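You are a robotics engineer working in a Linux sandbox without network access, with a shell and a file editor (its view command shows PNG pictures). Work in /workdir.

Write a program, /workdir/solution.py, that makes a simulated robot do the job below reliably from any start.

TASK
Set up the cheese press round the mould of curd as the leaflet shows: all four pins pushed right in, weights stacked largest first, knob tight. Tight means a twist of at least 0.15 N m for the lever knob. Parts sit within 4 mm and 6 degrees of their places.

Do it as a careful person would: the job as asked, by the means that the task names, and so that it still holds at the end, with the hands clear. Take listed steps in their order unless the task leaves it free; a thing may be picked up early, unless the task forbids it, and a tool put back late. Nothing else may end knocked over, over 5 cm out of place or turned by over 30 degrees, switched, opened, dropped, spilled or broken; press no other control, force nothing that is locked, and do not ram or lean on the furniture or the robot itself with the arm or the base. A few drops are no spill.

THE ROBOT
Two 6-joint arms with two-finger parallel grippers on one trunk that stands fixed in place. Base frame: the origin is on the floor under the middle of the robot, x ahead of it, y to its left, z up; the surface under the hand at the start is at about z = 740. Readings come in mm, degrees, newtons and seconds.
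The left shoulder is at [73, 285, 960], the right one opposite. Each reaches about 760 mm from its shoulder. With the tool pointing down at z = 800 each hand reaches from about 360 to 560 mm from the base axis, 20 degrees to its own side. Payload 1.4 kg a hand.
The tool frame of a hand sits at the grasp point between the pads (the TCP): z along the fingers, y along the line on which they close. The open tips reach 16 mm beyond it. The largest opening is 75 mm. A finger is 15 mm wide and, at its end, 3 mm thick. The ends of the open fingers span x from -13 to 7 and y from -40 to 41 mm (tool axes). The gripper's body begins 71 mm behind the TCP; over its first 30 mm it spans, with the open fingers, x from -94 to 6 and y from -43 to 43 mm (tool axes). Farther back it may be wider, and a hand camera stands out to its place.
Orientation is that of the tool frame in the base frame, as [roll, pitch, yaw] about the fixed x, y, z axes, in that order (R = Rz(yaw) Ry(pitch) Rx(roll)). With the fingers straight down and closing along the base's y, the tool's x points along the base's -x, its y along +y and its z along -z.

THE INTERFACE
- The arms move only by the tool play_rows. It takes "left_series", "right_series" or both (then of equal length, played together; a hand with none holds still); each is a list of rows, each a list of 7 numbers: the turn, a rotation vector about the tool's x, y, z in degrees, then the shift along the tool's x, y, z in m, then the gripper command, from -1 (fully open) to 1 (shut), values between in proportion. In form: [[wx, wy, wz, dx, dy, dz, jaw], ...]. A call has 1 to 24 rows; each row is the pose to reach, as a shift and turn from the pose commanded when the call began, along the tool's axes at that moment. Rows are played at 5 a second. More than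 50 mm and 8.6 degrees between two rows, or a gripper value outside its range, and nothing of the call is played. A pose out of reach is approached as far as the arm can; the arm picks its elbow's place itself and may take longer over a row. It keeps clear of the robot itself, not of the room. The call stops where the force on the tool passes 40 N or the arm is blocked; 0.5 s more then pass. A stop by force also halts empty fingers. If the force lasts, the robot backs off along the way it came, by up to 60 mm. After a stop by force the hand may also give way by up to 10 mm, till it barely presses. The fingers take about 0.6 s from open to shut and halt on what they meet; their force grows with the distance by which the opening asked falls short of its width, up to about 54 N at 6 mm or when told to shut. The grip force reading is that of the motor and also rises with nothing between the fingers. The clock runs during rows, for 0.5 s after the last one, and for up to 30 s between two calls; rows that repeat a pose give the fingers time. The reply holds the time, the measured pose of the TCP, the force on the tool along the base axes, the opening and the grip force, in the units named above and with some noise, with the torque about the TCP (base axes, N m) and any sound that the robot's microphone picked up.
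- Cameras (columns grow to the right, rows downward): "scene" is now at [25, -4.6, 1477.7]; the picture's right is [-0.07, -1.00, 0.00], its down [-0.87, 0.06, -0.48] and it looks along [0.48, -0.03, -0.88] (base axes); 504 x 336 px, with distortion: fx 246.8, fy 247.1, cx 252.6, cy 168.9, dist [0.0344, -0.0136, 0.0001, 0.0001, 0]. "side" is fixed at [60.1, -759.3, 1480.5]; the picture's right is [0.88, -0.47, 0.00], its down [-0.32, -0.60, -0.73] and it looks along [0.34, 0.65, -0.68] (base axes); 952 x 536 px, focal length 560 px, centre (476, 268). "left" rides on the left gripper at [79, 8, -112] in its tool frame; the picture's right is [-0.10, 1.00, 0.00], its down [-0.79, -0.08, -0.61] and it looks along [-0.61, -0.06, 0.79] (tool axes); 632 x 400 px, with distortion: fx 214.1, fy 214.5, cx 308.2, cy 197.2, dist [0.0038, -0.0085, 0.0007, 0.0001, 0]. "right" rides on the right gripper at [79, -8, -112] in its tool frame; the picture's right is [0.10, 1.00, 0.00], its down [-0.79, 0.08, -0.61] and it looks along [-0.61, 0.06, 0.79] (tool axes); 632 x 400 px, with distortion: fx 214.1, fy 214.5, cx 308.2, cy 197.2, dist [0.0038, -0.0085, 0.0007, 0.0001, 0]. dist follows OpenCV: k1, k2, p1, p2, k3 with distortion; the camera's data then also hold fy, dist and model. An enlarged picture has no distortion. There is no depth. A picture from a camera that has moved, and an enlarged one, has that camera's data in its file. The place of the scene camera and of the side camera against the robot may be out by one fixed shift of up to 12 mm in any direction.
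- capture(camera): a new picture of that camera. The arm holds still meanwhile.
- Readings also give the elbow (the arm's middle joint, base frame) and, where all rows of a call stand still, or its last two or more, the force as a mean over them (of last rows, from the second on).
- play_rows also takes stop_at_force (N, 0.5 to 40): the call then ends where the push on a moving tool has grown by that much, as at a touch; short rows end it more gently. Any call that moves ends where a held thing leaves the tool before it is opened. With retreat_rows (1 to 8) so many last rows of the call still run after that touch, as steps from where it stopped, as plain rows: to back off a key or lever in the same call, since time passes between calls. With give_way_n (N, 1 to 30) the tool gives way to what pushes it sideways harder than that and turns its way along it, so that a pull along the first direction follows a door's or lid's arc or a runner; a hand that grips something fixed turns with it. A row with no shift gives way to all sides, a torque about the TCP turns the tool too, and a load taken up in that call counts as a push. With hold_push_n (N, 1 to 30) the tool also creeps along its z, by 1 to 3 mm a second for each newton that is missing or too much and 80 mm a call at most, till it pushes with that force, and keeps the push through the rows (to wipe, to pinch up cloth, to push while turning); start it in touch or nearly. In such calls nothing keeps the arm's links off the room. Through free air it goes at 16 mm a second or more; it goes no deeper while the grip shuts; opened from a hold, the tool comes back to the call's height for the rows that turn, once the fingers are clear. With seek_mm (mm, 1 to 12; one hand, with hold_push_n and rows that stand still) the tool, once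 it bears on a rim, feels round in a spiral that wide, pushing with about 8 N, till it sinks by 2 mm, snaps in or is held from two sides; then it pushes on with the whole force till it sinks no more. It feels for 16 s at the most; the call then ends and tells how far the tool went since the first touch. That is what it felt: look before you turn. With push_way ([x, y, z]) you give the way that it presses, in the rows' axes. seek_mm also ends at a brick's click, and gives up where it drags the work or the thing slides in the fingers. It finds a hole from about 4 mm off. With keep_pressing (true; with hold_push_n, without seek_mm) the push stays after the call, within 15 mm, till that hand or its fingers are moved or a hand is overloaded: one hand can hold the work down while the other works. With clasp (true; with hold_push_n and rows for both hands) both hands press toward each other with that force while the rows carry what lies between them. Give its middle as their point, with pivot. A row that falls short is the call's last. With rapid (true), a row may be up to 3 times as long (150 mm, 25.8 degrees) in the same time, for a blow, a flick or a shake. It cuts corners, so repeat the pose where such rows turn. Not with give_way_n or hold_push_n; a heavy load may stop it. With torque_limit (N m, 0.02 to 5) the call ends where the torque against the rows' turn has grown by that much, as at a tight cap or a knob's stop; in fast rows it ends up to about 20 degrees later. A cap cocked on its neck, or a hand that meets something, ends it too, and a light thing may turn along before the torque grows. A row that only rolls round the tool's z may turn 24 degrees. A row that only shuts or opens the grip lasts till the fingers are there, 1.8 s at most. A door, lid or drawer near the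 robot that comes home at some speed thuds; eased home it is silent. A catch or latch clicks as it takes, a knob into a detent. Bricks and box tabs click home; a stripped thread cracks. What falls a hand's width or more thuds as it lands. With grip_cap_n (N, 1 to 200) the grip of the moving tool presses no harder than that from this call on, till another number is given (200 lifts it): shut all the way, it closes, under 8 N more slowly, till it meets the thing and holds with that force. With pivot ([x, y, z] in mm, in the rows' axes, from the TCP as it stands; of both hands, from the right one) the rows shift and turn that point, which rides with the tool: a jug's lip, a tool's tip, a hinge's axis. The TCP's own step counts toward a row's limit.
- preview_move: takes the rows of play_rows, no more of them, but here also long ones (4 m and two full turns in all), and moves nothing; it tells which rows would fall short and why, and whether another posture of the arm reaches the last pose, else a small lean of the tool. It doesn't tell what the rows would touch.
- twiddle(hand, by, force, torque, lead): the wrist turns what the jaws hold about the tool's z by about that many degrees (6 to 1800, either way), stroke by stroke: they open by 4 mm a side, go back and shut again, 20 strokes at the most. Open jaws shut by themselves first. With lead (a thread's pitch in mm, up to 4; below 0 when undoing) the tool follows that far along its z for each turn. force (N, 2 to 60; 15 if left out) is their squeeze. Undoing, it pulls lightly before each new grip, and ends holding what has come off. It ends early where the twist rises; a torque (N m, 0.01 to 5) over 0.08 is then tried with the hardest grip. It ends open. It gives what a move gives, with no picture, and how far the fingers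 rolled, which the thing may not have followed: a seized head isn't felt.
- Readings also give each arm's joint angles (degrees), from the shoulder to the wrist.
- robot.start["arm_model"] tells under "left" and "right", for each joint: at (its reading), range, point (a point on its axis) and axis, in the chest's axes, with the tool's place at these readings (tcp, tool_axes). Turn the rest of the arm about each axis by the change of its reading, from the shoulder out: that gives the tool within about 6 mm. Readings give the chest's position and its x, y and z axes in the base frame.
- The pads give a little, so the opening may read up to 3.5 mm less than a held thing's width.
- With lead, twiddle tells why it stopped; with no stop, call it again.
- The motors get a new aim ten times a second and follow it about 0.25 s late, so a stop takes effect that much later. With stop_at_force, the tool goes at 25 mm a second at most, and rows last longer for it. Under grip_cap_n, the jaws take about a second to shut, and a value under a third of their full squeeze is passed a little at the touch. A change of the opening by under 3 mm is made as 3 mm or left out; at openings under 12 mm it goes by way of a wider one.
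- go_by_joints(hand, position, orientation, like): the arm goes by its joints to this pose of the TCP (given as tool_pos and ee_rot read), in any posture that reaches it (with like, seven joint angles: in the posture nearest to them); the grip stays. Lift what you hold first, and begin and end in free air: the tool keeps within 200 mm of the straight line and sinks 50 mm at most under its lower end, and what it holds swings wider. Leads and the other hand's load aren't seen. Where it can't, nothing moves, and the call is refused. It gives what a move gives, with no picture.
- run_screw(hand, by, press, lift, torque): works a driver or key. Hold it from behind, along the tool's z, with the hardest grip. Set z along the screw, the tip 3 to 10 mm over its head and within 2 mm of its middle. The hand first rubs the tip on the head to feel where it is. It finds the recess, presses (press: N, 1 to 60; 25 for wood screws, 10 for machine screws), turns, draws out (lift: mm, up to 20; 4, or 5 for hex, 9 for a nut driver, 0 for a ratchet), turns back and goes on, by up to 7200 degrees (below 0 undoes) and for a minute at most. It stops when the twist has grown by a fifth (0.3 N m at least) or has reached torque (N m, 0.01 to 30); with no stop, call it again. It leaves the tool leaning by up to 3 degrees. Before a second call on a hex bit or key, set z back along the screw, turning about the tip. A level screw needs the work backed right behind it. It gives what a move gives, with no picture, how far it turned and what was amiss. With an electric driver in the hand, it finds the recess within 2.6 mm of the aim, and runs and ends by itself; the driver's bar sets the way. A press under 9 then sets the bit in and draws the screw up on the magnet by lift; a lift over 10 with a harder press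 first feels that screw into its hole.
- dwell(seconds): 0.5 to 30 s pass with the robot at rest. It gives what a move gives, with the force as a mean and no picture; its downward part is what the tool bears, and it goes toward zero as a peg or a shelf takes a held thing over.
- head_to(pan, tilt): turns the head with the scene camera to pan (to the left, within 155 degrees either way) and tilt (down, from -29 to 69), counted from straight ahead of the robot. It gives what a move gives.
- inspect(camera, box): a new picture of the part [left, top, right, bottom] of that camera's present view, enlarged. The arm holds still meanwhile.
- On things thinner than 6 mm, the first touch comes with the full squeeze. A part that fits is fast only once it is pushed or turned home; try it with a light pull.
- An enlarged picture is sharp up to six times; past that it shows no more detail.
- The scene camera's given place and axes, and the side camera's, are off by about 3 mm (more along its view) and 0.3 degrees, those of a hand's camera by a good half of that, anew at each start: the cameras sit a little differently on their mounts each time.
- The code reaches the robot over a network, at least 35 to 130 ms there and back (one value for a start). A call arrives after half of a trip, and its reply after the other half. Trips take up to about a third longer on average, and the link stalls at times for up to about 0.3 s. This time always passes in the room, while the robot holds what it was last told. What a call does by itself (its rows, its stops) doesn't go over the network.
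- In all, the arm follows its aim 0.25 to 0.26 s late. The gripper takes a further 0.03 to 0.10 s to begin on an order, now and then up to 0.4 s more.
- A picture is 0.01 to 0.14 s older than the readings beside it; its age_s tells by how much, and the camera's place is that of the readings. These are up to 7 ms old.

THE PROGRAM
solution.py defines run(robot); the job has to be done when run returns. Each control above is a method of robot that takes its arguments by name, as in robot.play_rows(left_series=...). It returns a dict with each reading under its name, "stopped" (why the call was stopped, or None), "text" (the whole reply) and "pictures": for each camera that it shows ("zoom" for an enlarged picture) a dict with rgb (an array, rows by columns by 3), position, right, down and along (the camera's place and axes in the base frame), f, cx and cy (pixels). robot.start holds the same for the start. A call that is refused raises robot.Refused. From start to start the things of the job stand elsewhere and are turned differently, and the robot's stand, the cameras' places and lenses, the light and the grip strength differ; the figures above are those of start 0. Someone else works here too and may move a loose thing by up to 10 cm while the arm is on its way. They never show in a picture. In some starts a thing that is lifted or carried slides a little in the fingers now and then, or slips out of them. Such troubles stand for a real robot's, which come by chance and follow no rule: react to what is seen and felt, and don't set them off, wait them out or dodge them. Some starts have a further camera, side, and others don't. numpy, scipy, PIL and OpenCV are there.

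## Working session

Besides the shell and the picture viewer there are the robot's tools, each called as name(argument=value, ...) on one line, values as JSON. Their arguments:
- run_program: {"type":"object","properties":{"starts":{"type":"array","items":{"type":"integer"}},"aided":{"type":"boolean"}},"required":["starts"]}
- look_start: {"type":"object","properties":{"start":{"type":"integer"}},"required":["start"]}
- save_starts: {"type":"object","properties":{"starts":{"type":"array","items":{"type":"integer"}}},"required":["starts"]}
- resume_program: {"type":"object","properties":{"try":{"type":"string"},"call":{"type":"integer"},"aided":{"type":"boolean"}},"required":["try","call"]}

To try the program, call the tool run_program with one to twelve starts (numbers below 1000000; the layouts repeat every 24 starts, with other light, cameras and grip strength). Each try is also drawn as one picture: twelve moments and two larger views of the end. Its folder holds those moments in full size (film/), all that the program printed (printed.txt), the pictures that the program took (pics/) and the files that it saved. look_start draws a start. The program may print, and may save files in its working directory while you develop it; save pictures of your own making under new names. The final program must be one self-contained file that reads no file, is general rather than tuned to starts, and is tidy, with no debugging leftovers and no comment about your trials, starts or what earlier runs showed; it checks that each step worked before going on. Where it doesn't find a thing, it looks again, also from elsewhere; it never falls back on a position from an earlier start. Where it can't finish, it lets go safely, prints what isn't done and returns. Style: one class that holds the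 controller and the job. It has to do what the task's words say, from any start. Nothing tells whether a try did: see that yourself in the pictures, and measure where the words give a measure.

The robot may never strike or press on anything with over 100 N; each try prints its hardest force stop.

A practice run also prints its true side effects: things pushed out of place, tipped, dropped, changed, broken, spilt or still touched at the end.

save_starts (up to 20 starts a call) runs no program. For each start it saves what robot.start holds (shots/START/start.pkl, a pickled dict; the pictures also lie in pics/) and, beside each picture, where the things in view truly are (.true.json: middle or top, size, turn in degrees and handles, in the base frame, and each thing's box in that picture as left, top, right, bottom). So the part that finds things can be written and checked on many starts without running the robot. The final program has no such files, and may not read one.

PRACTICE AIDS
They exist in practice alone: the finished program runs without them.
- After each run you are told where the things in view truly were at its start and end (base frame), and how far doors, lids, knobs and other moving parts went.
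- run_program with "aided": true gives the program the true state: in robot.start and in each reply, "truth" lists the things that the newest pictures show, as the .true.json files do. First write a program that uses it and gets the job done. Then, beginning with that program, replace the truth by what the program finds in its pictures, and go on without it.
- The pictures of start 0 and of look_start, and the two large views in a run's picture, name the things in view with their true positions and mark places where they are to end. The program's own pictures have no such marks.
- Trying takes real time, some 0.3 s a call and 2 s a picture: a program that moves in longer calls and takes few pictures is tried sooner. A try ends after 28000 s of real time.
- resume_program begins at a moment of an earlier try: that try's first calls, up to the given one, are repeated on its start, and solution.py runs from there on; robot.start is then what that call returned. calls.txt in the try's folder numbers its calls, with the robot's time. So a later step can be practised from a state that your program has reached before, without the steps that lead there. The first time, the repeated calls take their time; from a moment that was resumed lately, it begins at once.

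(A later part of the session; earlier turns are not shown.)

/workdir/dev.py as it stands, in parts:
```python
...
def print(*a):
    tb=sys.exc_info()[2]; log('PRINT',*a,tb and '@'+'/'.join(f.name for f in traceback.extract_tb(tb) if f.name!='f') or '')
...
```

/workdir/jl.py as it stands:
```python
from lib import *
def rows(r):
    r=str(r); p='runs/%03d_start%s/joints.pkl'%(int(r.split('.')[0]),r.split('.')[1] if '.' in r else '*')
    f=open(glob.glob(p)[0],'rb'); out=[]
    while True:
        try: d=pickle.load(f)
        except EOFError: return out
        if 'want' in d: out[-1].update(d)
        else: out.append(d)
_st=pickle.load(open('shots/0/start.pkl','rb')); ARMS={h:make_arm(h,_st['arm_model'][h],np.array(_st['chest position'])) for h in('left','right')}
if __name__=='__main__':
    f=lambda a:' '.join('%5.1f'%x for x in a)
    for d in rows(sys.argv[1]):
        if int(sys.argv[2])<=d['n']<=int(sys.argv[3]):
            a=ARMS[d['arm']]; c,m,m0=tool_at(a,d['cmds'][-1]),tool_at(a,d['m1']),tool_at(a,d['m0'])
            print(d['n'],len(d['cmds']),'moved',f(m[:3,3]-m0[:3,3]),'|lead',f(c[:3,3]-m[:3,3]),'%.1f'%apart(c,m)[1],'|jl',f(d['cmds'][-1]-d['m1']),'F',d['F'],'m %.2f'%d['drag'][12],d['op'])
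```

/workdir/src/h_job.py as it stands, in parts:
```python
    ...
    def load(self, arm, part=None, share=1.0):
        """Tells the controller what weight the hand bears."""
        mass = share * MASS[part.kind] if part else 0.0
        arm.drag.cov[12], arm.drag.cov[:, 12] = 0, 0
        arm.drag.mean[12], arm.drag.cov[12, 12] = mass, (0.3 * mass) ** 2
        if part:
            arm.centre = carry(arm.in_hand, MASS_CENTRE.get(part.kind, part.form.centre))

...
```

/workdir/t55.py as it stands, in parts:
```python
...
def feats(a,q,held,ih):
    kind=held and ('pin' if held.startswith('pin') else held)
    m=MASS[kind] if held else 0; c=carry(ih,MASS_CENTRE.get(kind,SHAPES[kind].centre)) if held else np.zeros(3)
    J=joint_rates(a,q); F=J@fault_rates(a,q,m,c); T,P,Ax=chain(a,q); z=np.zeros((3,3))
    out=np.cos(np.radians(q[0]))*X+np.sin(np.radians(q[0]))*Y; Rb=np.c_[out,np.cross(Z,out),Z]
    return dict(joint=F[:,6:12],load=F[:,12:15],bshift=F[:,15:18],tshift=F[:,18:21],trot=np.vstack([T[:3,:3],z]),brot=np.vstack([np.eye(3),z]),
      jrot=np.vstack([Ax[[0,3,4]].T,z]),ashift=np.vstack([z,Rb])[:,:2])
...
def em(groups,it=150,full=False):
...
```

```bash
cd /workdir; cat t54.py; echo ------; cat t55.py; echo -----; cat dev.py; cat mk.sh; cat fake.py
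```

```text
from jl import *
out=[]
for d in sorted(glob.glob('runs/04[136]_*')):
    lg=open(d+'/log.txt').read()
    import re
    side={int(m[0]):m[1] for m in re.findall(r'\[(\d+) \d+\] look (\w)',lg)}
    R={'l':[],'r':[]}
    for f in sorted(glob.glob(d+'/L*.pkl')):
        n=int(f[-8:-4]); L=pickle.load(open(f,'rb'))
        if n in side: R[side[n]].append((n,L['link'],L['hand'],L['held'],L['before'][0],L['before'][1]))
    for k,v in R.items():
        if len(v)>10 and '_start140' not in d and '_start128' not in d: out.append((d,k,v))
pickle.dump(out,open('/tmp/looks.pkl','wb')); print(len(out))
------
from jl import *
D=pickle.load(open('/tmp/looks.pkl','rb'))
def feats(a,q,held,ih):
    kind=held and ('pin' if held.startswith('pin') else held)
    m=MASS[kind] if held else 0; c=carry(ih,MASS_CENTRE.get(kind,SHAPES[kind].centre)) if held else np.zeros(3)
    J=joint_rates(a,q); F=J@fault_rates(a,q,m,c); T,P,Ax=chain(a,q); z=np.zeros((3,3))
    out=np.cos(np.radians(q[0]))*X+np.sin(np.radians(q[0]))*Y; Rb=np.c_[out,np.cross(Z,out),Z]
    return dict(joint=F[:,6:12],load=F[:,12:15],bshift=F[:,15:18],tshift=F[:,18:21],trot=np.vstack([T[:3,:3],z]),brot=np.vstack([np.eye(3),z]),
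      jrot=np.vstack([Ax[[0,3,4]].T,z]),ashift=np.vstack([z,Rb])[:,:2])
S=[]
for d,k,v in D:
    a=ARMS['left' if k=='l' else 'right']; rows_=[];ys=[];qs=[]
    last=None
    for n,q,h,held,b,ih in v:
        if last is not None and np.linalg.norm(q-last)<15: rows_.pop(); ys.pop()
        last=q; t=tool_at(a,q); rows_.append(feats(a,q,held,ih)); ys.append(np.r_[turn_of(h@inverse(t)),(h-t)[:3,3]])
    S.append((rows_,np.array(ys)))
def em(groups,it=150,full=False):
    A=[np.array([np.hstack([r[g] for g in groups]) for r in rs]) for rs,_ in S]; n=A[0].shape[2]
    mu=np.zeros(n); C=np.diag(np.concatenate([np.full(S[0][0][0][g].shape[1],25. if 'shift' in g else 1.) for g in groups])); R=np.array([.3,.3,.3,4,4,4.])
    for _ in range(it):
        ms=[];Cs=[];res=[];ll=0
        for a,(_,y) in zip(A,S):
            H=np.einsum('nia,i,nib->ab',a,1/R,a)+np.linalg.inv(C); P=np.linalg.inv(H); e=y-a@mu; g=np.einsum('nia,i,ni->a',a,1/R,e); m=P@g
            ll+=-.5*((e*e/R).sum()-g@m+np.linalg.slogdet(H)[1]+np.linalg.slogdet(C)[1]+len(y)*np.log(R).sum())
            ms.append(mu+m);Cs.append(P);res.append((y-a@(mu+m))**2+np.einsum('nia,ab,nib->ni',a,P,a))
        ms=np.array(ms); mu=ms.mean(0); C=np.cov(ms.T,bias=True)+np.mean(Cs,0); C=C if full else np.diag(np.diag(C)); R=np.vstack(res).mean(0)
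    print(groups,'ll %.0f'%ll,'noise',np.sqrt(R).round(2)); i=0
    for g in groups:
        k=S[0][0][0][g].shape[1]; print('    ',g,mu[i:i+k].round(2),np.sqrt(np.diag(C))[i:i+k].round(2)); i+=k
    return ms,C
print(len(S),sum(len(y) for _,y in S))
if __name__=='__main__':
    em(['joint','load','bshift','tshift'])
    for g in ('trot','brot','jrot','ashift'): em(['joint','load','bshift','tshift',g])
    em(['joint','load','bshift','tshift','trot','brot','jrot','ashift'])
    ms,C=em(['joint','load','bshift','tshift'],full=True); s=np.sqrt(np.diag(C)); print((C/s/s[:,None]).round(1))
-----
import pickle,time,os,traceback,glob,sys
from PIL import Image
np.set_printoptions(precision=1,suppress=True,linewidth=200)
NAMES={'press frame':'frame','whey pan':'pan','cheese mould':'mould','follower disc':'follower','guide bar':'bar','plunger rod':'plunger','press lever':'lever','steel pin':'pin','black weight':'black','red weight':'red','green weight':'green','yellow weight':'yellow','lever knob':'knob'}
T0=time.time(); LOG=open('log.txt','w',buffering=1)
import builtins
def log(*a): builtins.print('[%d %.0f]'%(Spy.n,time.time()-T0),*a,file=LOG)
class Spy:
    n=0; truth=None; t=0; last=None
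    def __init__(s,r): s.r=r; s.start=r.start; s.Refused=r.Refused; Spy.t=r.start.get('time_s')
    def __getattr__(s,k):
        def f(**kw):
            r=getattr(s.r,k)(**kw); Spy.n+=1; Spy.t=r.get('time_s',Spy.t)
            if 'left_force' in r: Spy.last={k:v for k,v in r.items() if k!='pictures'}
            if r.get('pictures') and 'truth' in r: Spy.truth=r['truth']
            if r.get('stopped') or 'out of reach' in r.get('text',''): log('STOPPED',r.get('stopped'),[l for l in r['text'].split('\n') if not l.startswith(('left_','right_','chest','head','time'))])
            for l in r.get('text','').split('\n'):
                if 'sound' in l.lower() or 'heard' in l.lower(): log('SOUND',l[:200])
            return r
        return f
def overlay(view,things,screens,k=1.5):
    im=cv2.resize(np.clip(view.rgb,0,255).astype(np.uint8),None,fx=k,fy=k,interpolation=cv2.INTER_CUBIC)
    e=visible_edges(view,things,screens,gap=3)
    for p,c in zip(e.pixel,e.contrast):
        q=np.round((p+.5)*k-.5).astype(int); im[q[1]:q[1]+1,q[0]:q[0]+1]=(0,255,0) if c.any() else (255,0,255)
    return cv2.resize(im,(948,600))
def wrap_method(name,after=None,before=None):
    global log
    old=getattr(CheesePress,name)
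    def f(self,*a,**k):
        b=before and before(self,*a,**k)
        r=old(self,*a,**k)
        try: after and after(self,r,b,*a,**k)
        except Exception as e: log('DEVERR',name,repr(e))
        return r
    f.__name__=name; setattr(CheesePress,name,f)
def slim(t): return Record(kind=t.kind,name=getattr(t,'name',t.kind),pose=t.pose.copy(),mounted=getattr(t,'mounted',False))
def rel(t):
    f=[u for u in Spy.truth if u['name']=='press frame']
    return carry(inverse(upright((*f[0]['centre'][:2],740),f[0]['yaw'])),t['centre']) if f else t['centre']
def pre_look(self,arm,*a,**k):
    for t in self.things: t.seen=0; t.support=0
    return self.tool(arm),arm.held and arm.in_hand.copy(),[slim(t) for t in self.things if t.kind not in UNMODELLED]
ML=[]
wrap_method('match',lambda s,r,b,*a:ML.append('%d/%.2f'%(r[0],r[1]/max(r[0],1))))
def post_look(self,r,b,arm,focus=None,spots=(),seated=False,width=1.0):
    if len(ML)>1: log('PRINT RELOOK',ML)
    ML.clear()
    views,(hand,)=r; shown=[t for t in self.things if t.kind not in UNMODELLED]
    Image.fromarray(np.hstack([overlay(v,shown,[hand]) for v in views[-3:]] if len(views)<4 else [overlay(v,shown,[hand]) for v in (views[0],views[1],views[3])])).save('L%04d.jpg'%Spy.n,quality=88)
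    pickle.dump(dict(views=[Record(**{**vars(v),'rgb':v.rgb.astype(np.uint8),'slopes':{}}) for v in views],hand=hand.pose,opening=arm.opening,before=b,things=[slim(t) for t in shown],held=arm.held and arm.held.name,truth=Spy.truth,link=arm.link),open('L%04d.pkl'%Spy.n,'wb'))
    m='look %s hand %s %s'%(arm.name[0],hand.pose[:3,3]-b[0][:3,3],turn_of(hand.pose@inverse(b[0])))
    if arm.held: d=arm.in_hand@inverse(b[1]); m+=' held %s %s'%(carry(d,PAD)-PAD,turn_of(d))
    if focus: o=[t for t in b[2] if t.name==focus.name][0]; m+=' focus %s %s'%(focus.pose[:3,3]-o.pose[:3,3],turn_of(focus.pose@inverse(o.pose)))
    if seated and Spy.truth: m+=' TRUE %s est %s'%([(rel(t),t['tilt']) for t in Spy.truth if NAMES[t['name']]==focus.kind and t['centre'][2]>765][-1:],carry(inverse(self.parts['frame'].pose),carry(focus.pose,focus.form.centre)))
    log(m,' '.join('%s:%d/%.2f'%(getattr(t,'name',t.kind)[:4],t.seen,t.support) for t in shown if t.kind=='frame' or t is focus or t is arm.held))
wrap_method('look',post_look,pre_look)
wrap_method('grip',lambda s,r,b,part,plan:log('gripped',part.name,plan.arm.name,'opening',plan.arm.opening,'width',plan.width,'cost %.1f'%plan.cost,'tilt %.0f'%angle_between(s.tool(plan.arm)[:3,2],-Z),'q',plan.arm.motor.round()))
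QUIET=[1]
wrap_method('run_up',lambda s,r,b,arm,tool,way:QUIET[0] or log('  run_up',carry(tool,PAD)-carry(s.tool(arm),PAD),turn_of(tool@inverse(s.tool(arm))),'m %.2f'%arm.drag.mean[12]))
def st(s,arm,target): return 'short %.1f lat %s F %s'%(s.short_of(arm.held,target),((carry(arm.held.pose,target.leads)-carry(target.goal,target.leads))@target.across.T).ravel(),np.array(Spy.last[arm.name+'_force']))+' rot %s'%turn_of(arm.held.pose@inverse(target.goal))
wrap_method('feed',lambda s,r,b,arm,target,aside:log(' fed',st(s,arm,target)))
def tg(s,arm): return s.aim_at(arm.held,arm.held.pose)
def near(s,arm): return arm.held and arm.held.kind!='frame' and apart(tg(s,arm).goal,arm.held.pose)[0]<100
wrap_method('plunge',lambda s,r,b,arm,*a:near(s,arm) and log('   plunged depth',tg(s,arm).depth,st(s,arm,tg(s,arm))),lambda s,arm,*a:near(s,arm) and log('   gate',st(s,arm,tg(s,arm))))
wrap_method('travel',lambda s,r,b,arm,tool,*a:log('travel',arm.name,tool[:3,3].round(),'miss',tool[:3,3]-s.tool(arm)[:3,3],'m %.2f'%arm.drag.mean[12]))
wrap_method('leave_seated',lambda s,r,b,*a:log('SEATED',b.name,s.sits_right(b),'short %.1f'%s.short_of(b,s.aim_at(b,b.pose))),lambda s,arm,*a:arm.held)
wrap_method('find',lambda s,r,b,part,*a:log('FOUND',part.name,part.pose[:3,3],part.pose[:3,2],'TRUE',[(t['centre'],t['tilt']) for t in Spy.truth or [] if NAMES[t['name']]==part.kind]),lambda s,part,*a:log('FIND',part.name,part.pose is not None and part.pose[:3,3]))
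wrap_method('look_at_knob',lambda s,r,b,*a:log('knob gap %.1f'%r))
wrap_method('haul',lambda s,r,b,frame,plan:log('HAULED',frame.pose[:2,3],bearing(frame.pose[:,0]),'wanted',plan.places[-1][:2,3],bearing(plan.places[-1][:,0])))
wrap_method('rub',lambda s,r,b,arm,target,*a:log('   rubbed',st(s,arm,target)),lambda s,arm,target,*a:log('   stuck %.1f'%s.short_of(arm.held,target)))
def save(job,tag):
    d={k:v for k,v in vars(job).items() if k!='robot'}
    for v in [job.head]+[a.lens for a in job.arms]:
        if v: v.slopes={}
    pickle.dump((Spy.n,d),open('S%04d_%s.pkl'%(Spy.n,tag),'wb')); log('==== state',tag,'t',Spy.t)
def begin(robot,state=None):
    robot=Spy(robot)
    if not state: return CheesePress(robot)
    job=CheesePress.__new__(CheesePress); Spy.n,d=pickle.load(open(state,'rb')); vars(job).update(d); job.robot=robot
    for t in [*job.parts.values(),*job.fixtures]: t.form=SHAPES.get(t.kind,t.form); vars(t).setdefault('mishaps',0); [vars(t).setdefault(k,False) for k in('lost','askew')]; vars(t).setdefault('refuted',[])
    job.table=getattr(job.table,'lines',job.table)
    return job
def world(job): log('WORLD',' '.join('%s(%.0f,%.0f,%.0f)'%(t.kind,*carry(t.pose,t.form.centre)[:2],bearing(t.pose[:,0])) for t in job.things))
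def print(*a):
    tb=sys.exc_info()[2]; log('PRINT',*a,tb and '@'+'/'.join(f.name for f in traceback.extract_tb(tb) if f.name!='f') or '')
log('wall',time.strftime('%H:%M:%S'),'cpus',os.cpu_count(),os.getcwd())
class Halt(Exception): pass
def go(robot,state=None,stop=None):
    job=begin(robot,state); P=CheesePress.persist
    def persist(self,step,*parts):
        tag=parts[0].name if parts else step.__name__
        if step==self.tighten: tag='tighten'
        elif (state and step==self.survey) or (parts and parts[0].mounted): return True
        if tag in('frame','pan'): world(self)
        if parts: save(self,tag)
        if tag==stop: raise Halt
        return P(self,step,*parts)
    CheesePress.persist=persist
    try: job.work()
    except Halt: pass
    except Exception: log(traceback.format_exc())
    import resource; log('RSS',resource.getrusage(0).ru_maxrss//1024,'cpu %.0f'%time.process_time(),'t',Spy.t)
    return job
_views=CheesePress.table_views
def table_views(self):
    v=_views(self)
    if self.table is not None: pickle.dump(dict(views=[Record(**{**vars(x),'rgb':x.rgb.astype(np.uint8),'slopes':{}}) for x in v],things=[slim(t) for t in self.things if t.kind!='stranger'],table=self.table,truth=Spy.truth),open('T%04d.pkl'%Spy.n,'wb'))
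    return v
CheesePress.table_views=table_views
JL=open('joints.pkl','wb')
_play=CheesePress.play
def play(self,arm,commands,**k):
    m0=arm.motor.copy(); r=_play(self,arm,commands,**k)
    pickle.dump(dict(n=Spy.n,arm=arm.name,m0=m0,cmds=np.array(commands),m1=angles_for(arm,self.read_pose(r,arm)),drag=arm.drag.mean.copy(),F=r[arm.name+'_force'],M=r[arm.name+'_moment'],t=r['time_s'],q=r[arm.name+'_joint angles'],op=r[arm.name+'_opening']),JL); JL.flush()
    return r
CheesePress.play=play
_note=CheesePress.note
def note(self,reply,mover=None,path=()):
    if mover: pickle.dump(dict(want=path[-1].copy()),JL)
    return _note(self,reply,mover,path)
CheesePress.note=note
_search=search
def search(views,kind,known,table,dropped=False):
    r=_search(views,kind,known,table,dropped)
    if dropped:
        pickle.dump(dict(views=[Record(**{k:v for k,v in {**vars(x),'rgb':x.rgb.astype(np.uint8),'slopes':{}}.items() if k!='shares'}) for x in views],kind=kind,known=[Record(kind=t.kind,pose=t.pose,form=t.form if t.kind in('hand','stranger') else None) for t in known],floors=[Record(lines=table)],truth=Spy.truth),open('W%04d.pkl'%Spy.n,'wb'))
        log('  searched',kind,len(views),[(int(100*x.score),*carry(x.pose,x.form.centre).astype(int).tolist(),int(angle_between(x.pose[:3,2],Z))) for x in r[:3]])
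    return r
wrap_method('search_seat',lambda s,r,b,part:log('  seat',[int(100*x.score) for x in r]))
wrap_method('push_home',lambda s,r,b,*a:log('  pushed'))
#!/bin/bash
# usage: mk.sh [state.pkl|-] [stop]
s=${1:--}; [ "$s" = "-" ] && s=None || s="'/workdir/$s'"
echo "def run(robot): go(robot,$s,'$2')" > /workdir/d2.py
cd /workdir && python build.py dev.py d2.py
"""offline kinematic stand-in: python fake.py layout|state.pkl ..."""
import sys,time,traceback
from lib import *
for _f in ('g_control','h_job'): pass
exec(open('src/g_control.py').read()+open('src/h_job.py').read())
st=pickle.load(open('shots/0/start.pkl','rb'))
class Fake(CheesePress):
    def __init__(s,arg):
        s.out=[]; s.rows=0
        if arg.endswith('.pkl'):
            vars(s).update(pickle.load(open(arg,'rb'))[1])
            for t in [*s.parts.values(),*s.fixtures]: t.form=SHAPES.get(t.kind,t.form); t.mishaps=0; t.lost=t.askew=False; t.refuted=[]
            s.table=getattr(s.table,'lines',s.table)
        else:
            s.parts,s.fixtures=true_world(int(arg)); fr=s.parts['frame'].pose[:3,3]
            s.fixtures.append(Record(kind='leaflet',form=SHAPES['leaflet'],pose=upright(fr+(225,0,0))))
            x0=s.parts['lever'].pose[0,3]-40; y=fr[1]+30
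            s.table=ConvexHull(np.array([(x0,y-700),(898,y-700),(898,y+620),(x0,y+620)])).equations
            s.arms=[make_arm(h,st['arm_model'][h],np.array(st['chest position'])) for h in('left','right')]
            for arm in s.arms:
                arm.motor=arm.link=angles_for(arm,aim((60,arm.side*560,980),arm.side*90,10))
                arm.opening,arm.jaw,arm.held,arm.centre=75.,-1.,None,np.zeros(3)
        for arm in s.arms: arm.faults.mean[:]=0
        b=float(os.environ.get('BERTH',0)); s.fixtures[0].pose=pose((b,0,b))
        if not arg.endswith('.pkl'):
            for k,p in enumerate(sorted([s.parts['pin%d'%k].pose for k in range(4)],key=lambda p:p[0,3])): s.parts['pin%d'%k].pose=p
    def drive(s,arm,path,*a,**k):
        if not np.isfinite(path).all(): raise Trouble('cant reach')
        lw=leeway(arm,path).min()
        if lw<2: s.out.append('[LIMIT %.0f %s]'%(lw,sys._getframe(2).f_code.co_name))
        arm.motor=arm.link=path[-1].copy(); s.rows+=len(path)+4
        if arm.jaw<1: arm.opening=(1-arm.jaw)*37.5
        if arm.held: arm.held.pose=s.tool(arm)@arm.in_hand
    def plunge(s,arm,shift): s.drive(arm,line(arm,s.tool(arm),shifted(s.tool(arm),shift),1.6))
    def look(s,arm,*a,**k):
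        for t in s.things: t.support=1; t.seen=100
        return [],[]
    def grip(s,part,plan):
        s.out.append('%s:%s%d/%.1f'%(part.name[:4],plan.arm.name[0].upper(),round(tilt_of(part.pose@plan.grasp)),plan.cost)); s.w=plan.width
        return super().grip(part,plan)
    def set_jaws(s,arm,o,*a,**k):
        super().set_jaws(arm,o,*a,**k)
        if o==0: arm.opening=s.w
    def lay(s,arm,goal,*a):
        s.out.append('>(%d,%d,%d)'%(*goal[:2,3],bearing(goal[:,0]))); return super().lay(arm,goal,*a)
    def find(s,part,*a):
        lean=angle_between(part.pose[:3,2],Z); s.out.append('lean%d'%lean)
        part.pose=upright((*part.pose[:2,3],740),bearing(part.pose[:,0]))@lying(part.kind,0 if lean<60 else 80)
    def haul(s,frame,plan):
        r=super().haul(frame,plan); s.out.append('>(%d,%d,%d)'%(*frame.pose[:2,3],bearing(frame.pose[:,0]))); return r
def main(arg):
    t0=time.time(); j=Fake(arg)
    try:
        if not j.parts['frame'].mounted: j.place_frame(j.parts['frame'])
        for n in ORDER:
            if not j.parts[n].mounted: j.mount(j.parts[n])
        s=best_stroke(j.arms,j.parts['knob'],j.others(j.parts['knob'])); j.out.append('stroke %s%d/%d'%(s.arm.name[0],len(s.tools),tilt_of(s.tools[0])) if s else 'NOSTROKE')
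    except Trouble as t:
        j.out.append('FAIL %s @%s'%(t,'/'.join(f.name for f in traceback.extract_tb(t.__traceback__)[1:])))
        tb=t.__traceback__
        while tb.tb_next: tb=tb.tb_next
        j.loc=tb.tb_frame.f_locals
    print(arg.split('/')[-2] if '/' in arg else arg,' '.join(j.out),'| %.0fs cpu, %.0fs sim'%(time.time()-t0,j.rows/5),flush=True)
    return j
if __name__=='__main__':
    for a in sys.argv[1:]: main(a)
```

```bash
cd /workdir; cat src/a_geom.py src/b_parts.py
```

```text
"""Sets up a lever cheese press with two soft arms.

The parts are known by their shapes. Their outlines are fitted to the pictures of the head's camera to lay
out the table, and to those of the hands' cameras to tell where a hand and what it holds truly are.
Lengths are in mm, poses are 4 x 4 matrices in the base frame, angles are in degrees unless said otherwise.
"""
import contextlib
import functools
import itertools
from types import SimpleNamespace as Record

import cv2
import numpy as np
from scipy.ndimage import distance_transform_edt
from scipy.sparse.csgraph import dijkstra
from scipy.spatial import ConvexHull
from scipy.spatial.transform import Rotation

X, Y, Z = np.eye(3)
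TABLE = 740.0
Trouble = type("Trouble", (Exception,), {"__doc__": "A step went wrong and has to be taken up anew."})


# ---------------------------------------------------------------------------------------------- poses

def unit(v):
    return v / (np.linalg.norm(v, axis=-1, keepdims=True) + 1e-12)


def turn(vector):
    """The matrix of a rotation vector given in degrees."""
    return cv2.Rodrigues(np.radians(np.asarray(vector, float)))[0]


def turn_of(matrix):
    return Rotation.from_matrix(matrix[:3, :3]).as_rotvec(degrees=True)


def pose(position=(0, 0, 0), rotation=None):
    result = np.eye(4)
    result[:3, 3] = position
    if rotation is not None:
        result[:3, :3] = rotation
    return result


def upright(position, yaw=0.0):
    return pose(position, turn(Z * yaw))


def inverse(a):
    return pose(-a[:3, :3].T @ a[:3, 3], a[:3, :3].T)


def carry(a, points):
    return np.asarray(points, float) @ a[:3, :3].T + a[:3, 3]


def shifted(a, by):
    return pose(a[:3, 3] + by, a[:3, :3])


def about(centre, vector):
    """The motion that turns by a rotation vector about a point."""
    rotation = turn(vector)
    return pose(centre - rotation @ centre, rotation)


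def between(a, b, share):
    return pose(a[:3, 3] + share * (b[:3, 3] - a[:3, 3]), turn(share * turn_of(b @ inverse(a))) @ a[:3, :3])


def apart(a, b):
    """The distance and the angle between two poses."""
    return np.linalg.norm(a[:3, 3] - b[:3, 3]), np.linalg.norm(turn_of(a @ inverse(b)))


def bearing(vector):
    return np.degrees(np.arctan2(vector[1], vector[0]))


def wrap(angle, period=360.0):
    return (angle + period / 2) % period - period / 2


def angle_between(a, b):
    return np.degrees(np.arccos(np.clip(unit(a) @ unit(b), -1, 1)))


# --------------------------------------------------------------------------------------------- shapes

# Colours are given against the table's: brightness, red over blue and green over both, in logarithms.
COLOURS = dict(table=(0, 0, 0), room=(0.2, 0.4, 0.03), wood=(0, 0.6, 0.04), brown=(-0.3, 0.57, -0.14),
               white=(0, 0.35, 0), steel=(0.15, 0.17, -0.03), black=(-0.45, 0.06, -0.05),
               red=(-0.2, 0.7, -0.42), green=(-0.2, 0.04, 0.33), yellow=(0.12, 0.62, 0.16),
               shiny=(0.15, 0.17, -0.03))
COLOUR = {name: index for index, name in enumerate(COLOURS)}


def hull(corners, colour="black"):
    planes = np.unique(ConvexHull(corners).equations.round(6), axis=0)
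    return Record(planes=planes, corners=np.asarray(corners, float), colour=COLOUR[colour], straight=False, rounded=0)


def block(x, y, z, colour="black", rounded=0.0):
    """A box by its spans; a single number is a width about zero."""
    spans = [sorted(s) if np.ndim(s) else [-s / 2, s / 2] for s in (x, y, z)]
    planes = np.array([[*(sign * axis), -sign * span[sign > 0]]
                       for axis, span in zip(np.eye(3), spans) for sign in (-1, 1)])
    return Record(planes=planes, corners=np.array(list(itertools.product(*spans)), float),
                  colour=COLOUR[colour], straight=True, rounded=rounded)


def rod(radius, span, colour="black", at=(0, 0, 0), axis=Z, rounded=(0, 0)):
    """A cylinder along an axis through a point; the rims of its two ends may be rounded."""
    side = Y if axis[0] else X
    frame = pose(at, np.c_[side, np.cross(axis, side), axis])
    corners = carry(frame, [turn(Z * angle) @ (radius, 0, z) for angle in range(0, 360, 18) for z in span])
    return Record(planes=None, radius=radius, span=span, frame=frame, back=inverse(frame), rounded=rounded,
                  corners=corners, colour=COLOUR[colour])


def piece_distance(piece, points):
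    if piece.planes is not None:
        over = piece.planes[:, :3] @ points.T + piece.planes[:, 3:]
        if not piece.straight:
            return over.max(0)
    else:
        x, y, z = piece.back[:3, :3] @ points.T + piece.back[:3, 3:]
        over = np.array([np.sqrt(x * x + y * y) - piece.radius, np.maximum(piece.span[0] - z, z - piece.span[1])])
    return np.sqrt((np.maximum(over, 0) ** 2).sum(0)) + np.minimum(over.max(0), 0)


def distance(form, points):
    """The signed distance of points from a shape, in the shape's own axes."""
    result = np.min([piece_distance(piece, points) for piece in form.pieces], axis=0)
    for cut in form.cuts:
        result = np.maximum(result, -piece_distance(cut, points))
    return result


def piece_crossing(piece, origin, rays):
    """Where rays enter and leave a convex piece; they miss it where entering comes later."""
    if piece.planes is not None:
        rate = piece.planes[:, :3] @ rays.T + 1e-12
        at = -(piece.planes @ np.r_[origin, 1])[:, None] / rate
        return np.where(rate < 0, at, -np.inf).max(0), np.where(rate > 0, at, np.inf).min(0)
    start, way = carry(piece.back, origin), piece.back[:3, :3] @ rays.T + 1e-12
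    square, along = (way[:2] ** 2).sum(0), start[:2] @ way[:2]
    gap = along ** 2 - square * (start[:2] @ start[:2] - piece.radius ** 2)
    root = np.sqrt(np.maximum(gap, 0))
    ends = (np.array(piece.span)[:, None] - start[2]) / way[2]
    enter, leave = np.maximum((-along - root) / square, ends.min(0)), np.minimum((root - along) / square, ends.max(0))
    return np.where(gap > 0, enter, np.inf), leave


def cast(things, origin, rays):
    """How far each unit ray goes, and the colour that it meets."""
    reach = np.where(rays[:, 2] < -0.05, (TABLE - origin[2]) / np.minimum(rays[:, 2], -0.05), 1e4)
    colour = np.where(reach < 1e4, COLOUR["table"], COLOUR["room"])
    reach = np.full(len(rays), 1e4)
    for thing in things:
        form, start, way = thing.form, carry(inverse(thing.pose), origin), rays @ thing.pose[:3, :3]
        toward = form.centre - start
        near = np.flatnonzero(toward @ toward - (way @ toward) ** 2 < form.radius ** 2)
        if not len(near):
            continue
        way = way[near]
        gaps = [piece_crossing(cut, start, way) for cut in form.cuts]
        for piece in form.pieces:
            enter, leave = piece_crossing(piece, start, way)
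            for gap_in, gap_out in gaps:
                enter = np.where((gap_in <= enter) & (enter < gap_out), gap_out, enter)
            first = (enter < leave) & (enter > 0) & (enter < reach[near])
            reach[near[first]], colour[near[first]] = enter[first], piece.colour
    return reach, colour


def steps(low, high, spacing):
    count = max(1, round((high - low) / spacing))
    return low + (np.arange(count) + 0.5) * (high - low) / count


def piece_edges(piece, spacing):
    """Points on a piece's edges, each with the edge's direction, its two faces' normals and its rounding."""
    rows = []
    if piece.planes is None:
        axes = piece.frame[:3, :3]
        for end, rounded, face in zip(piece.span, piece.rounded, (-Z, Z)):
            for angle in steps(0, 2 * np.pi, min(spacing / piece.radius, 0.3)):
                out = np.array([np.cos(angle), np.sin(angle), 0])
                rows.append(np.r_[carry(piece.frame, out * piece.radius + Z * end), axes @ np.cross(Z, out),
                                  axes @ out, axes @ face, rounded])
    else:
        touching = np.abs(piece.corners @ piece.planes[:, :3].T + piece.planes[:, 3]) < 1e-2
        for i, j in itertools.combinations(range(len(piece.planes)), 2):
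            ends, faces = piece.corners[touching[:, i] & touching[:, j]], piece.planes[[i, j], :3]
            if len(ends) == 2 and faces[0] @ faces[1] < 0.8:
                way, length = unit(ends[1] - ends[0]), np.linalg.norm(ends[1] - ends[0])
                rows += [np.r_[ends[0] + along * way, way, *faces, piece.rounded] for along in steps(0, length, spacing)]
    return np.array(rows, float).reshape(-1, 13)


def shape(pieces, cuts=(), rims=(), spacing=1.5):
    """A solid made of pieces less cuts, with points along its true edges; rims add only their edges.

    It is searched for by the colours of its first two pieces.
    """
    form = Record(pieces=list(pieces), cuts=list(cuts), spacing=spacing, colours={piece.colour for piece in pieces[:2]})
    corners = np.vstack([piece.corners for piece in pieces])
    form.low, form.high = corners.min(0), corners.max(0)
    form.centre, form.radius = (form.low + form.high) / 2, np.linalg.norm(form.high - form.low) / 2
    rows = np.vstack([piece_edges(piece, spacing) for piece in [*pieces, *cuts, *rims]])
    filled = sum(distance(form, rows[:, :3] + 0.2 * (i * rows[:, 6:9] + j * rows[:, 9:12])) < 0
                 for i in (-1, 1) for j in (-1, 1))
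    rows[filled != 1, 12] = 0
    form.edges = rows[filled % 2 == 1]
    return form


def outline(form, eye):
    """A shape's edges as seen from the eye: points as if sharp, points as rounded, and directions."""
    sharp, tangent, rounded = form.edges[:, :3], form.edges[:, 3:6], form.edges[:, 12:]
    corner = form.edges[:, 6:9] + form.edges[:, 9:12]
    grazing = unit(np.cross(sharp - eye, tangent))
    lean = (grazing * corner).sum(1, keepdims=True)
    bulge = np.where(np.abs(lean) > 1, grazing * np.sign(lean), unit(corner))
    rows = [np.c_[sharp, sharp + rounded * (bulge - corner), tangent][((np.abs(lean) > 1) | (rounded < 2))[:, 0]]]
    for piece in form.pieces:
        if piece.planes is None:
            local, axes = carry(piece.back, eye), piece.frame[:3, :3]
            spread = np.arccos(min(piece.radius / (np.hypot(*local[:2]) + 1e-9), 1))
            heights = steps(piece.span[0] + piece.rounded[0], piece.span[1] - piece.rounded[1], form.spacing)
            for angle in np.arctan2(local[1], local[0]) + np.array([-spread, spread]):
                out = np.array([np.cos(angle), np.sin(angle), 0])
                line = carry(piece.frame, out * piece.radius + np.outer(heights, Z))
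                line = line[np.abs(distance(form, line + 0.2 * axes @ out) - 0.2) < 0.1]
                rows.append(np.c_[line, line, np.tile(axes[:, 2], (len(line), 1))])
    return np.split(np.vstack(rows), 3, axis=1)


# ---------------------------------------------------------------------------------------------- parts
# Each part has its origin in the middle of its underside. The frame's x runs toward the long end of its base,
# and its front, where the pins go in, faces its -y. A pin has its origin in its middle, and x toward its tip.

BASE_TOP, SHOULDER, POST_TOP = 30.0, 134.0, 220.0
POSTS, AXIS = (-115.0, 55.0), -30.0
HOLES = ((POSTS[0], 158.0), (POSTS[1], 158.0), (POSTS[0], 188.5), (POSTS[1], 206.8))
PIVOT, SPINDLE, LEVER_HEIGHT = -93.8, 141.2, 20.0
THREAD_START, THREAD_END = 75.0, 68.0  # the knob's underside above the lever's
WEIGHTS = dict(black=28.0, red=25.0, green=22.0, yellow=19.0)
MASS = dict(frame=1.1, pan=0.12, mould=0.25, follower=0.05, bar=0.11, pin=0.04, plunger=0.02, lever=0.15, knob=0.03,
            black=0.22, red=0.17, green=0.13, yellow=0.1)
MASS_CENTRE = dict(frame=(-6, 0, 33), lever=(-12, 0, 12), pin=(-14, 0, 0))
FINGER = np.array([(-62, -84, 27), (-38, -38, 20), (-8, -16, 7.5), (16, -4, 2.5)])  # z, least x and thickness


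def frame_shape():
    pieces, cuts, rims = [block(320, 150, (0, BASE_TOP), "wood", 3.0)], [], []
    for x, floor in zip(POSTS, (178, 167.5)):
        span = (x - 12, x + 12)
        pieces += [block(span, 44, (BASE_TOP, SHOULDER), "wood", 1.2), block(span, 30, (SHOULDER, floor), "wood", 0.3)]
        pieces += [block(span, (9 * side, 15 * side), (floor, POST_TOP), "wood", 0.3) for side in (-1, 1)]
    pieces += [rod(4, (BASE_TOP, 36.4), "brown", (AXIS + i, j, 0), rounded=(0, 1.9))
               for i, j in itertools.product((-44.7, 44.7), repeat=2)]
    for x, z in HOLES:
        cuts.append(rod(4.7, (-30, 30), at=(x, 0, z), axis=Y))
        rims += [rod(4.7, (-half, half), at=(x, 0, z), axis=Y) for half in (9, 15)]
    return shape(pieces, cuts, rims, spacing=2.0)


def cup_shape(radius, height, floor, colour, floor_colour):
    inner = radius - 3.2
    return shape([rod(inner, (1, floor + 1), floor_colour), rod(radius, (0, height), colour)],
                 [rod(inner, (floor, 99))], [rod(inner, (-9, height))])


def bar_shape():
    holes = [[rod(10.6, z)] + [block((x - 12.6, x + 12.6), 31.2, z) for x in (-85, 85)] for z in ((-9, 30), (0, 18))]
    return shape([block(220, 50, (0, 18), "brown", 0.3)], *holes)


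def lever_shape():
    beam, end = (0, LEVER_HEIGHT), (SPINDLE, 0, 0)
    return shape([block((-157.5, -106.8), 30, (0, 36), "brown", 1.5), block((-106.8, SPINDLE), 16, beam, "brown", 1.0),
                  block((-81.2, -73.2), 26, beam, "brown", 1.0), rod(16, beam, "brown", end),
                  rod(5, (LEVER_HEIGHT, 68), "steel", end), rod(4, (68, 82), "steel", end, rounded=(0, 0.7))],
                 *[[rod(4.6, (-half, half), at=(PIVOT, 0, 10), axis=Y)] for half in (20, 8)])


def knob_shape():
    lobes = [rod(5.05, (17, 29), at=turn(Z * angle) @ X * 11.65, rounded=(1, 1)) for angle in range(0, 360, 60)]
    return shape([rod(8.7, (0, 17)), rod(13.8, (17, 29), rounded=(1, 1)), *lobes], spacing=1.0)


def pin_shape():
    """The tip's edge is counted several times over, as it tells more than the long sides."""
    form = shape([rod(8, (-35, -21.5), "steel", axis=X, rounded=(0.9, 0.9)),
                  rod(4, (-21.5, 35), "shiny", axis=X, rounded=(0, 1.9))], spacing=1.0)
    form.edges = np.repeat(form.edges, np.where(form.edges[:, 0] > 30, 5, 1), axis=0)
    return form


SHAPES = dict(
    frame=frame_shape(), bar=bar_shape(), lever=lever_shape(), pin=pin_shape(), knob=knob_shape(),
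    pan=cup_shape(58, 20, 4, "steel", "steel"), mould=cup_shape(42, 70, 40, "white", "wood"),
    follower=shape([rod(38, (0, 10), "wood", rounded=(1.4, 1.4)), rod(17, (10, 42), "wood")],
                   [rod(10.6, (32, 99))], [rod(10.6, (-9, 42))]),
    plunger=shape([rod(10, (0, 74), "wood", rounded=(1.7, 1.7))]),
    rack=shape([block((-20, 34), 165, (0, 4), "wood")]),
    leaflet=shape([hull([(x + back, y, z) for y in (-210, 210) for x, z in ((0, 0), (140, 263)) for back in span], colour)
                   for span, colour in (((0, 4), "white"), ((4, 8), "wood"))], spacing=6.0),
    unseen=shape([block((360, 900), 1600, (TABLE, 965))], spacing=500),
    robot=shape([block((-95, 173), 856, (780, 853)), rod(45, (840, 1500), at=(-45, 0, 0)),
                 *[rod(50, (840, 1010), at=(60, y, 0)) for y in (-300, 300)]], spacing=500),
    **{name: shape([rod(radius, (0, 12), name)], [rod(5.6, (-9, 20))], [rod(5.6, (0, 12))], spacing=1.0)
       for name, radius in WEIGHTS.items()})


RACK_PLACES = [pose((0, y, 9)) for y in (-62.3, -20.8, 20.8, 62.3)]
SHAPES["full rack"] = shape([block((-20, 34), 165, (0, 4), "wood")] + [
    rod(radius, span, "steel", place[:3, 3], X) for place in RACK_PLACES for radius, span in ((8, (-35, -21.5)), (4, (-21.5, 35)))])


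def hand_shape(opening, spacing=50.0):
    """The fingers and the gripper's body in tool axes."""
    pieces = [block((-94, 6), 86, (-101, -71)), block((-94, 6), opening + 54, (-74, -62))]
    for side in (-1, 1):
        rings = [[(x, side * (opening / 2 + y), z) for x in (low, 6) for y in (0, thick)] for z, low, thick in FINGER]
        pieces += [hull(near + far) for near, far in zip(rings, rings[1:])]
    return shape(pieces, spacing=spacing)
```

```bash
cd /workdir; export OMP_NUM_THREADS=1; cat jl.py; cat > t56.py <<'E'
from t55 import *
ms,C=em(['joint','load','bshift','tshift','brot'],it=80)
out=[]
for (d,k,v),m in zip(D,ms):
    name='left' if k=='l' else 'right'; a=ARMS[name]
    f=open(d+'/joints.pkl','rb')
    q=None
    while True:
        try: r=pickle.load(f)
        except EOFError: break
        if r.get('arm')==name: q=r['m0']; break
    F=feats(a,q,None,None); e=np.hstack([F[g] for g in ['joint','load','bshift','tshift','brot']])@m
    out.append(e); print(d[5:],k,q.round(),e.round(1),'base',m[9:12].round(1))
out=np.array(out); print(out.mean(0),out.std(0))
E
python t56.py
```

```text
from lib import *
def rows(r):
    r=str(r); p='runs/%03d_start%s/joints.pkl'%(int(r.split('.')[0]),r.split('.')[1] if '.' in r else '*')
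    f=open(glob.glob(p)[0],'rb'); out=[]
    while True:
        try: d=pickle.load(f)
        except EOFError: return out
        if 'want' in d: out[-1].update(d)
        else: out.append(d)
_st=pickle.load(open('shots/0/start.pkl','rb')); ARMS={h:make_arm(h,_st['arm_model'][h],np.array(_st['chest position'])) for h in('left','right')}
if __name__=='__main__':
    f=lambda a:' '.join('%5.1f'%x for x in a)
    for d in rows(sys.argv[1]):
        if int(sys.argv[2])<=d['n']<=int(sys.argv[3]):
            a=ARMS[d['arm']]; c,m,m0=tool_at(a,d['cmds'][-1]),tool_at(a,d['m1']),tool_at(a,d['m0'])
            print(d['n'],len(d['cmds']),'moved',f(m[:3,3]-m0[:3,3]),'|lead',f(c[:3,3]-m[:3,3]),'%.1f'%apart(c,m)[1],'|jl',f(d['cmds'][-1]-d['m1']),'F',d['F'],'m %.2f'%d['drag'][12],d['op'])
44 1093
['joint', 'load', 'bshift', 'tshift', 'brot'] ll 429 noise [0.21 0.21 0.17 0.79 1.02 1.67]
     joint [-0.06  0.16 -0.17  1.03  0.34  0.32] [0.48 0.22 0.25 2.22 1.64 2.26]
     load [ 0.04 -0.    0.53] [0.01 0.06 0.23]
     bshift [ 1.4   0.24 -1.03] [9.96 3.75 1.48]
     tshift [-1.16 -0.16 -2.02] [1.09 1.04 1.24]
     brot [-0.07 -0.67 -0.07] [0.19 0.21 0.11]
043_start120 l [-50.  28.  54.  97.  -0. -49.] [ 2.5  1.9 -4.6  2.4 12.2 -1.7] base [ 9.8 -1.7 -1.8]
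043_start120 r [10.  6. 79. 95.  1. 10.] [ 0.3 -4.  -2.5 -4.5  3.3  1.8] base [-19.1  -0.7   1.5]
043_start121 l [-48.  24.  60.  95.   0. -47.] [-0.2 -1.  -0.7  1.5  5.9 -1. ] base [-3.5  5.1 -1. ]
043_start121 r [  9.   4.  74. 101.   1.   8.] [-2.1  0.4 -1.2  2.3  4.9  0.9] base [ 3.5  7.8 -1.6]
043_start122 l [18.  7. 79. 95.  0. 17.] [-1.8  2.6 -0.7  8.8  0.9  4.7] base [20.4  5.8 -1.2]
043_start122 r [ 8. 13. 76. 91. -1.  8.] [-0.7 -2.8 -0.5 10.2  5.5  0.8] base [-0.3  6.6  0.2]
043_start123 l [-47.  23.  63.  94.   1. -46.] [ 3.1 -0.7 -0.2  2.   7.1  1.5] base [ 4.1 -0.6  0.5]
043_start123 r [ 7.  1. 90. 89. -1.  6.] [-0.5  1.  -0.4 -3.9 -0.   2.5] base [ 0.8  2.4 -0.5]
043_start124 l [-46.  19.  67.  93.   0. -45.] [ 6.2  0.7 -1.4 14.7 13.4 -2.3] base [22.  -6.9 -2.4]
043_start124 r [ 8.  3. 83. 94. -1.  8.] [ 0.5 -3.7  0.3  7.4  0.2  0. ] base [-6.1 -0.8 -0.4]
043_start125 l [-43.  16.  64. 100.  -0. -43.] [ 0.8  0.2 -2.6  4.8  1.1  3. ] base [ 7.7 -1.7 -0.5]
043_start125 r [17. 14. 75. 91. -1. 16.] [ 1.5  0.4 -2.6  2.6 -0.9  0.8] base [ 2.1 -2.6 -0.7]
043_start126 l [-46.  21.  65.  94.   0. -46.] [ 1.  -1.1  0.4  2.5  4.5 -0.2] base [ 0.1  1.2 -0.5]
043_start126 r [11.  6. 78. 95. -1. 11.] [ 1.6  0.8 -1.8  0.6  1.8  2.6] base [ 3.3 -1.3  0.5]
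043_start127 l [-11.   7.  78.  95.  -0. -11.] [-2.3 -4.3 -1.9 -1.4 -2.8  1.4] base [-17.8  -1.2   1. ]
043_start127 r [-18.   7.  84.  90.  -1. -17.] [0.3 1.2 7.9 1.6 2.4 0.1] base [ 6.   5.3 -2.4]
043_start129 l [-46.  21.  65.  93.   1. -46.] [-1.  -2.   0.  -1.5 -5.7  2.4] base [-8.6 -1.5  0. ]
043_start129 r [ 4. -2. 93. 89.  0.  4.] [ 2.1  2.3 -3.   2.8  0.6  1.2] base [12.5 -2.1 -4. ]
043_start130 l [ 4. 10. 80. 90. -1.  5.] [-1.6 -0.   1.8 -0.  -5.3  1.1] base [ 2.  -0.9 -2.9]
043_start130 r [-14.   7.  85.  89.  -1. -14.] [-1.6  2.8  1.7 -4.1 -3.9  4.4] base [ 6.6 -0.1 -2.6]
043_start131 l [-14.  10.  79.  90.  -0. -14.] [1.6 0.9 1.7 2.3 2.7 1.4] base [ 6.1 -1.1 -1.6]
043_start131 r [44. 17. 71. 92.  1. 44.] [ -3.6   4.    0.4  10.3 -16.6   1.7] base [28.  -0.5 -1.8]
046_start132 l [-50.  29.  55.  96.   0. -49.] [ -1.5  -6.    5.2   0.2 -15.6  -0.1] base [-17.1  -2.4  -0.2]
046_start132 r [ 4. -2. 93. 89.  1.  4.] [ 0.1  0.4  0.3  0.3 -0.5  1.3] base [ 5.3 -0.5 -2.9]
046_start133 l [-46.  19.  67.  93.  -1. -45.] [ 0.8  2.3 -1.8  3.8 12.9  0. ] base [12.   6.6 -1.9]
046_start133 r [12.  7. 83. 89. -0. 11.] [ 1.  -0.5 -1.  -0.7  4.6  1.7] base [-4.2  5.4  0.4]
046_start134 l [-45.  19.  68.  92.   0. -45.] [ 2.6  1.3 -2.9  3.1 11.8 -1.5] base [ 8.3  0.8 -1.4]
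046_start134 r [16. 13. 76. 91. -1. 16.] [ 2.   0.3 -0.2 -0.4  3.3  1.6] base [-1.  -1.1 -0.4]
046_start135 l [17.  7. 84. 90.  1. 16.] [ 1.8 -0.1 -2.7  1.6  2.8  1.6] base [ 1.  -3.  -1.3]
046_start135 r [ 5. 13. 76. 91.  1.  4.] [-1.7  3.  -0.8  2.7 -1.7  2.5] base [17.4  0.8 -1.4]
046_start136 l [-50.  29.  54.  97.  -0. -50.] [-1.5  1.5  3.5 -2.3  3.   2.3] base [-3.1  6.6 -0.3]
046_start136 r [-2. 10. 74. 95.  1. -3.] [-1.2  2.2  1.4  0.3  3.9  1.8] base [ 8.7  6.5 -1. ]
046_start137 l [-6. 12. 77. 91. -0. -6.] [ 0.4 -1.1  2.9 -3.2  1.9  3.8] base [-4.1  2.6 -1.7]
046_start137 r [-18.   7.  84.  91.  -1. -18.] [ 0.9 -2.8 -1.3  1.3 -1.8 -1.3] base [-7.9 -2.7 -1.1]
046_start138 l [-45.  19.  68.  93.   0. -45.] [ 0.4  2.  -3.1 -1.   5.1  1.9] base [ 5.   0.1 -1.2]
046_start138 r [ 3. -3. 94. 89.  0.  3.] [-1.   0.6 -1.  -5.5 -1.8  1.7] base [ 0.1 -1.9 -1.6]
046_start139 l [-51.  30.  53.  97.  -0. -50.] [-1.5 -3.2  0.6 -5.5 -9.4  3.4] base [-12.5   1.6   1. ]
046_start139 r [-5.  8. 82. 90. -1. -6.] [ 3.9 -3.4 -3.3 -1.3 -1.3 -0.1] base [-9.6 -9.6 -0.6]
046_start141 l [-47.  21.  65.  94.  -1. -46.] [ 1.6 -0.5 -2.5 -2.   2.9 -0.7] base [-0.9 -2.  -1.2]
046_start141 r [-4.  3. 82. 94. -1. -5.] [ 1.7 -0.8 -1.2 -8.6 -0.   1.3] base [-8.2 -1.7 -1.3]
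046_start142 l [-4. 10. 79. 90.  1. -3.] [ 0.3  2.2 -2.3 -5.5  4.2  2.5] base [ 5.7 -0.4 -2.8]
046_start142 r [44. 16. 72. 91. -0. 44.] [-1.5 -2.1 -1.9 -2.6  1.9  1. ] base [-6.9  2.2  0.5]
046_start143 l [-10.   5.  86.  90.  -1.  -9.] [ 0.3  0.1  2.3 -4.3 -4.1  3. ] base [-0.8 -2.9 -2. ]
046_start143 r [-16.   7.  83.  90.  -1. -16.] [ 0.8 -1.3 -0.2 -1.5 -5.4 -0.3] base [-5.1 -4.9 -0.6]
[ 0.33 -0.15 -0.45  0.69  1.09  1.24] [1.84 2.19 2.34 4.56 6.11 1.57]
```

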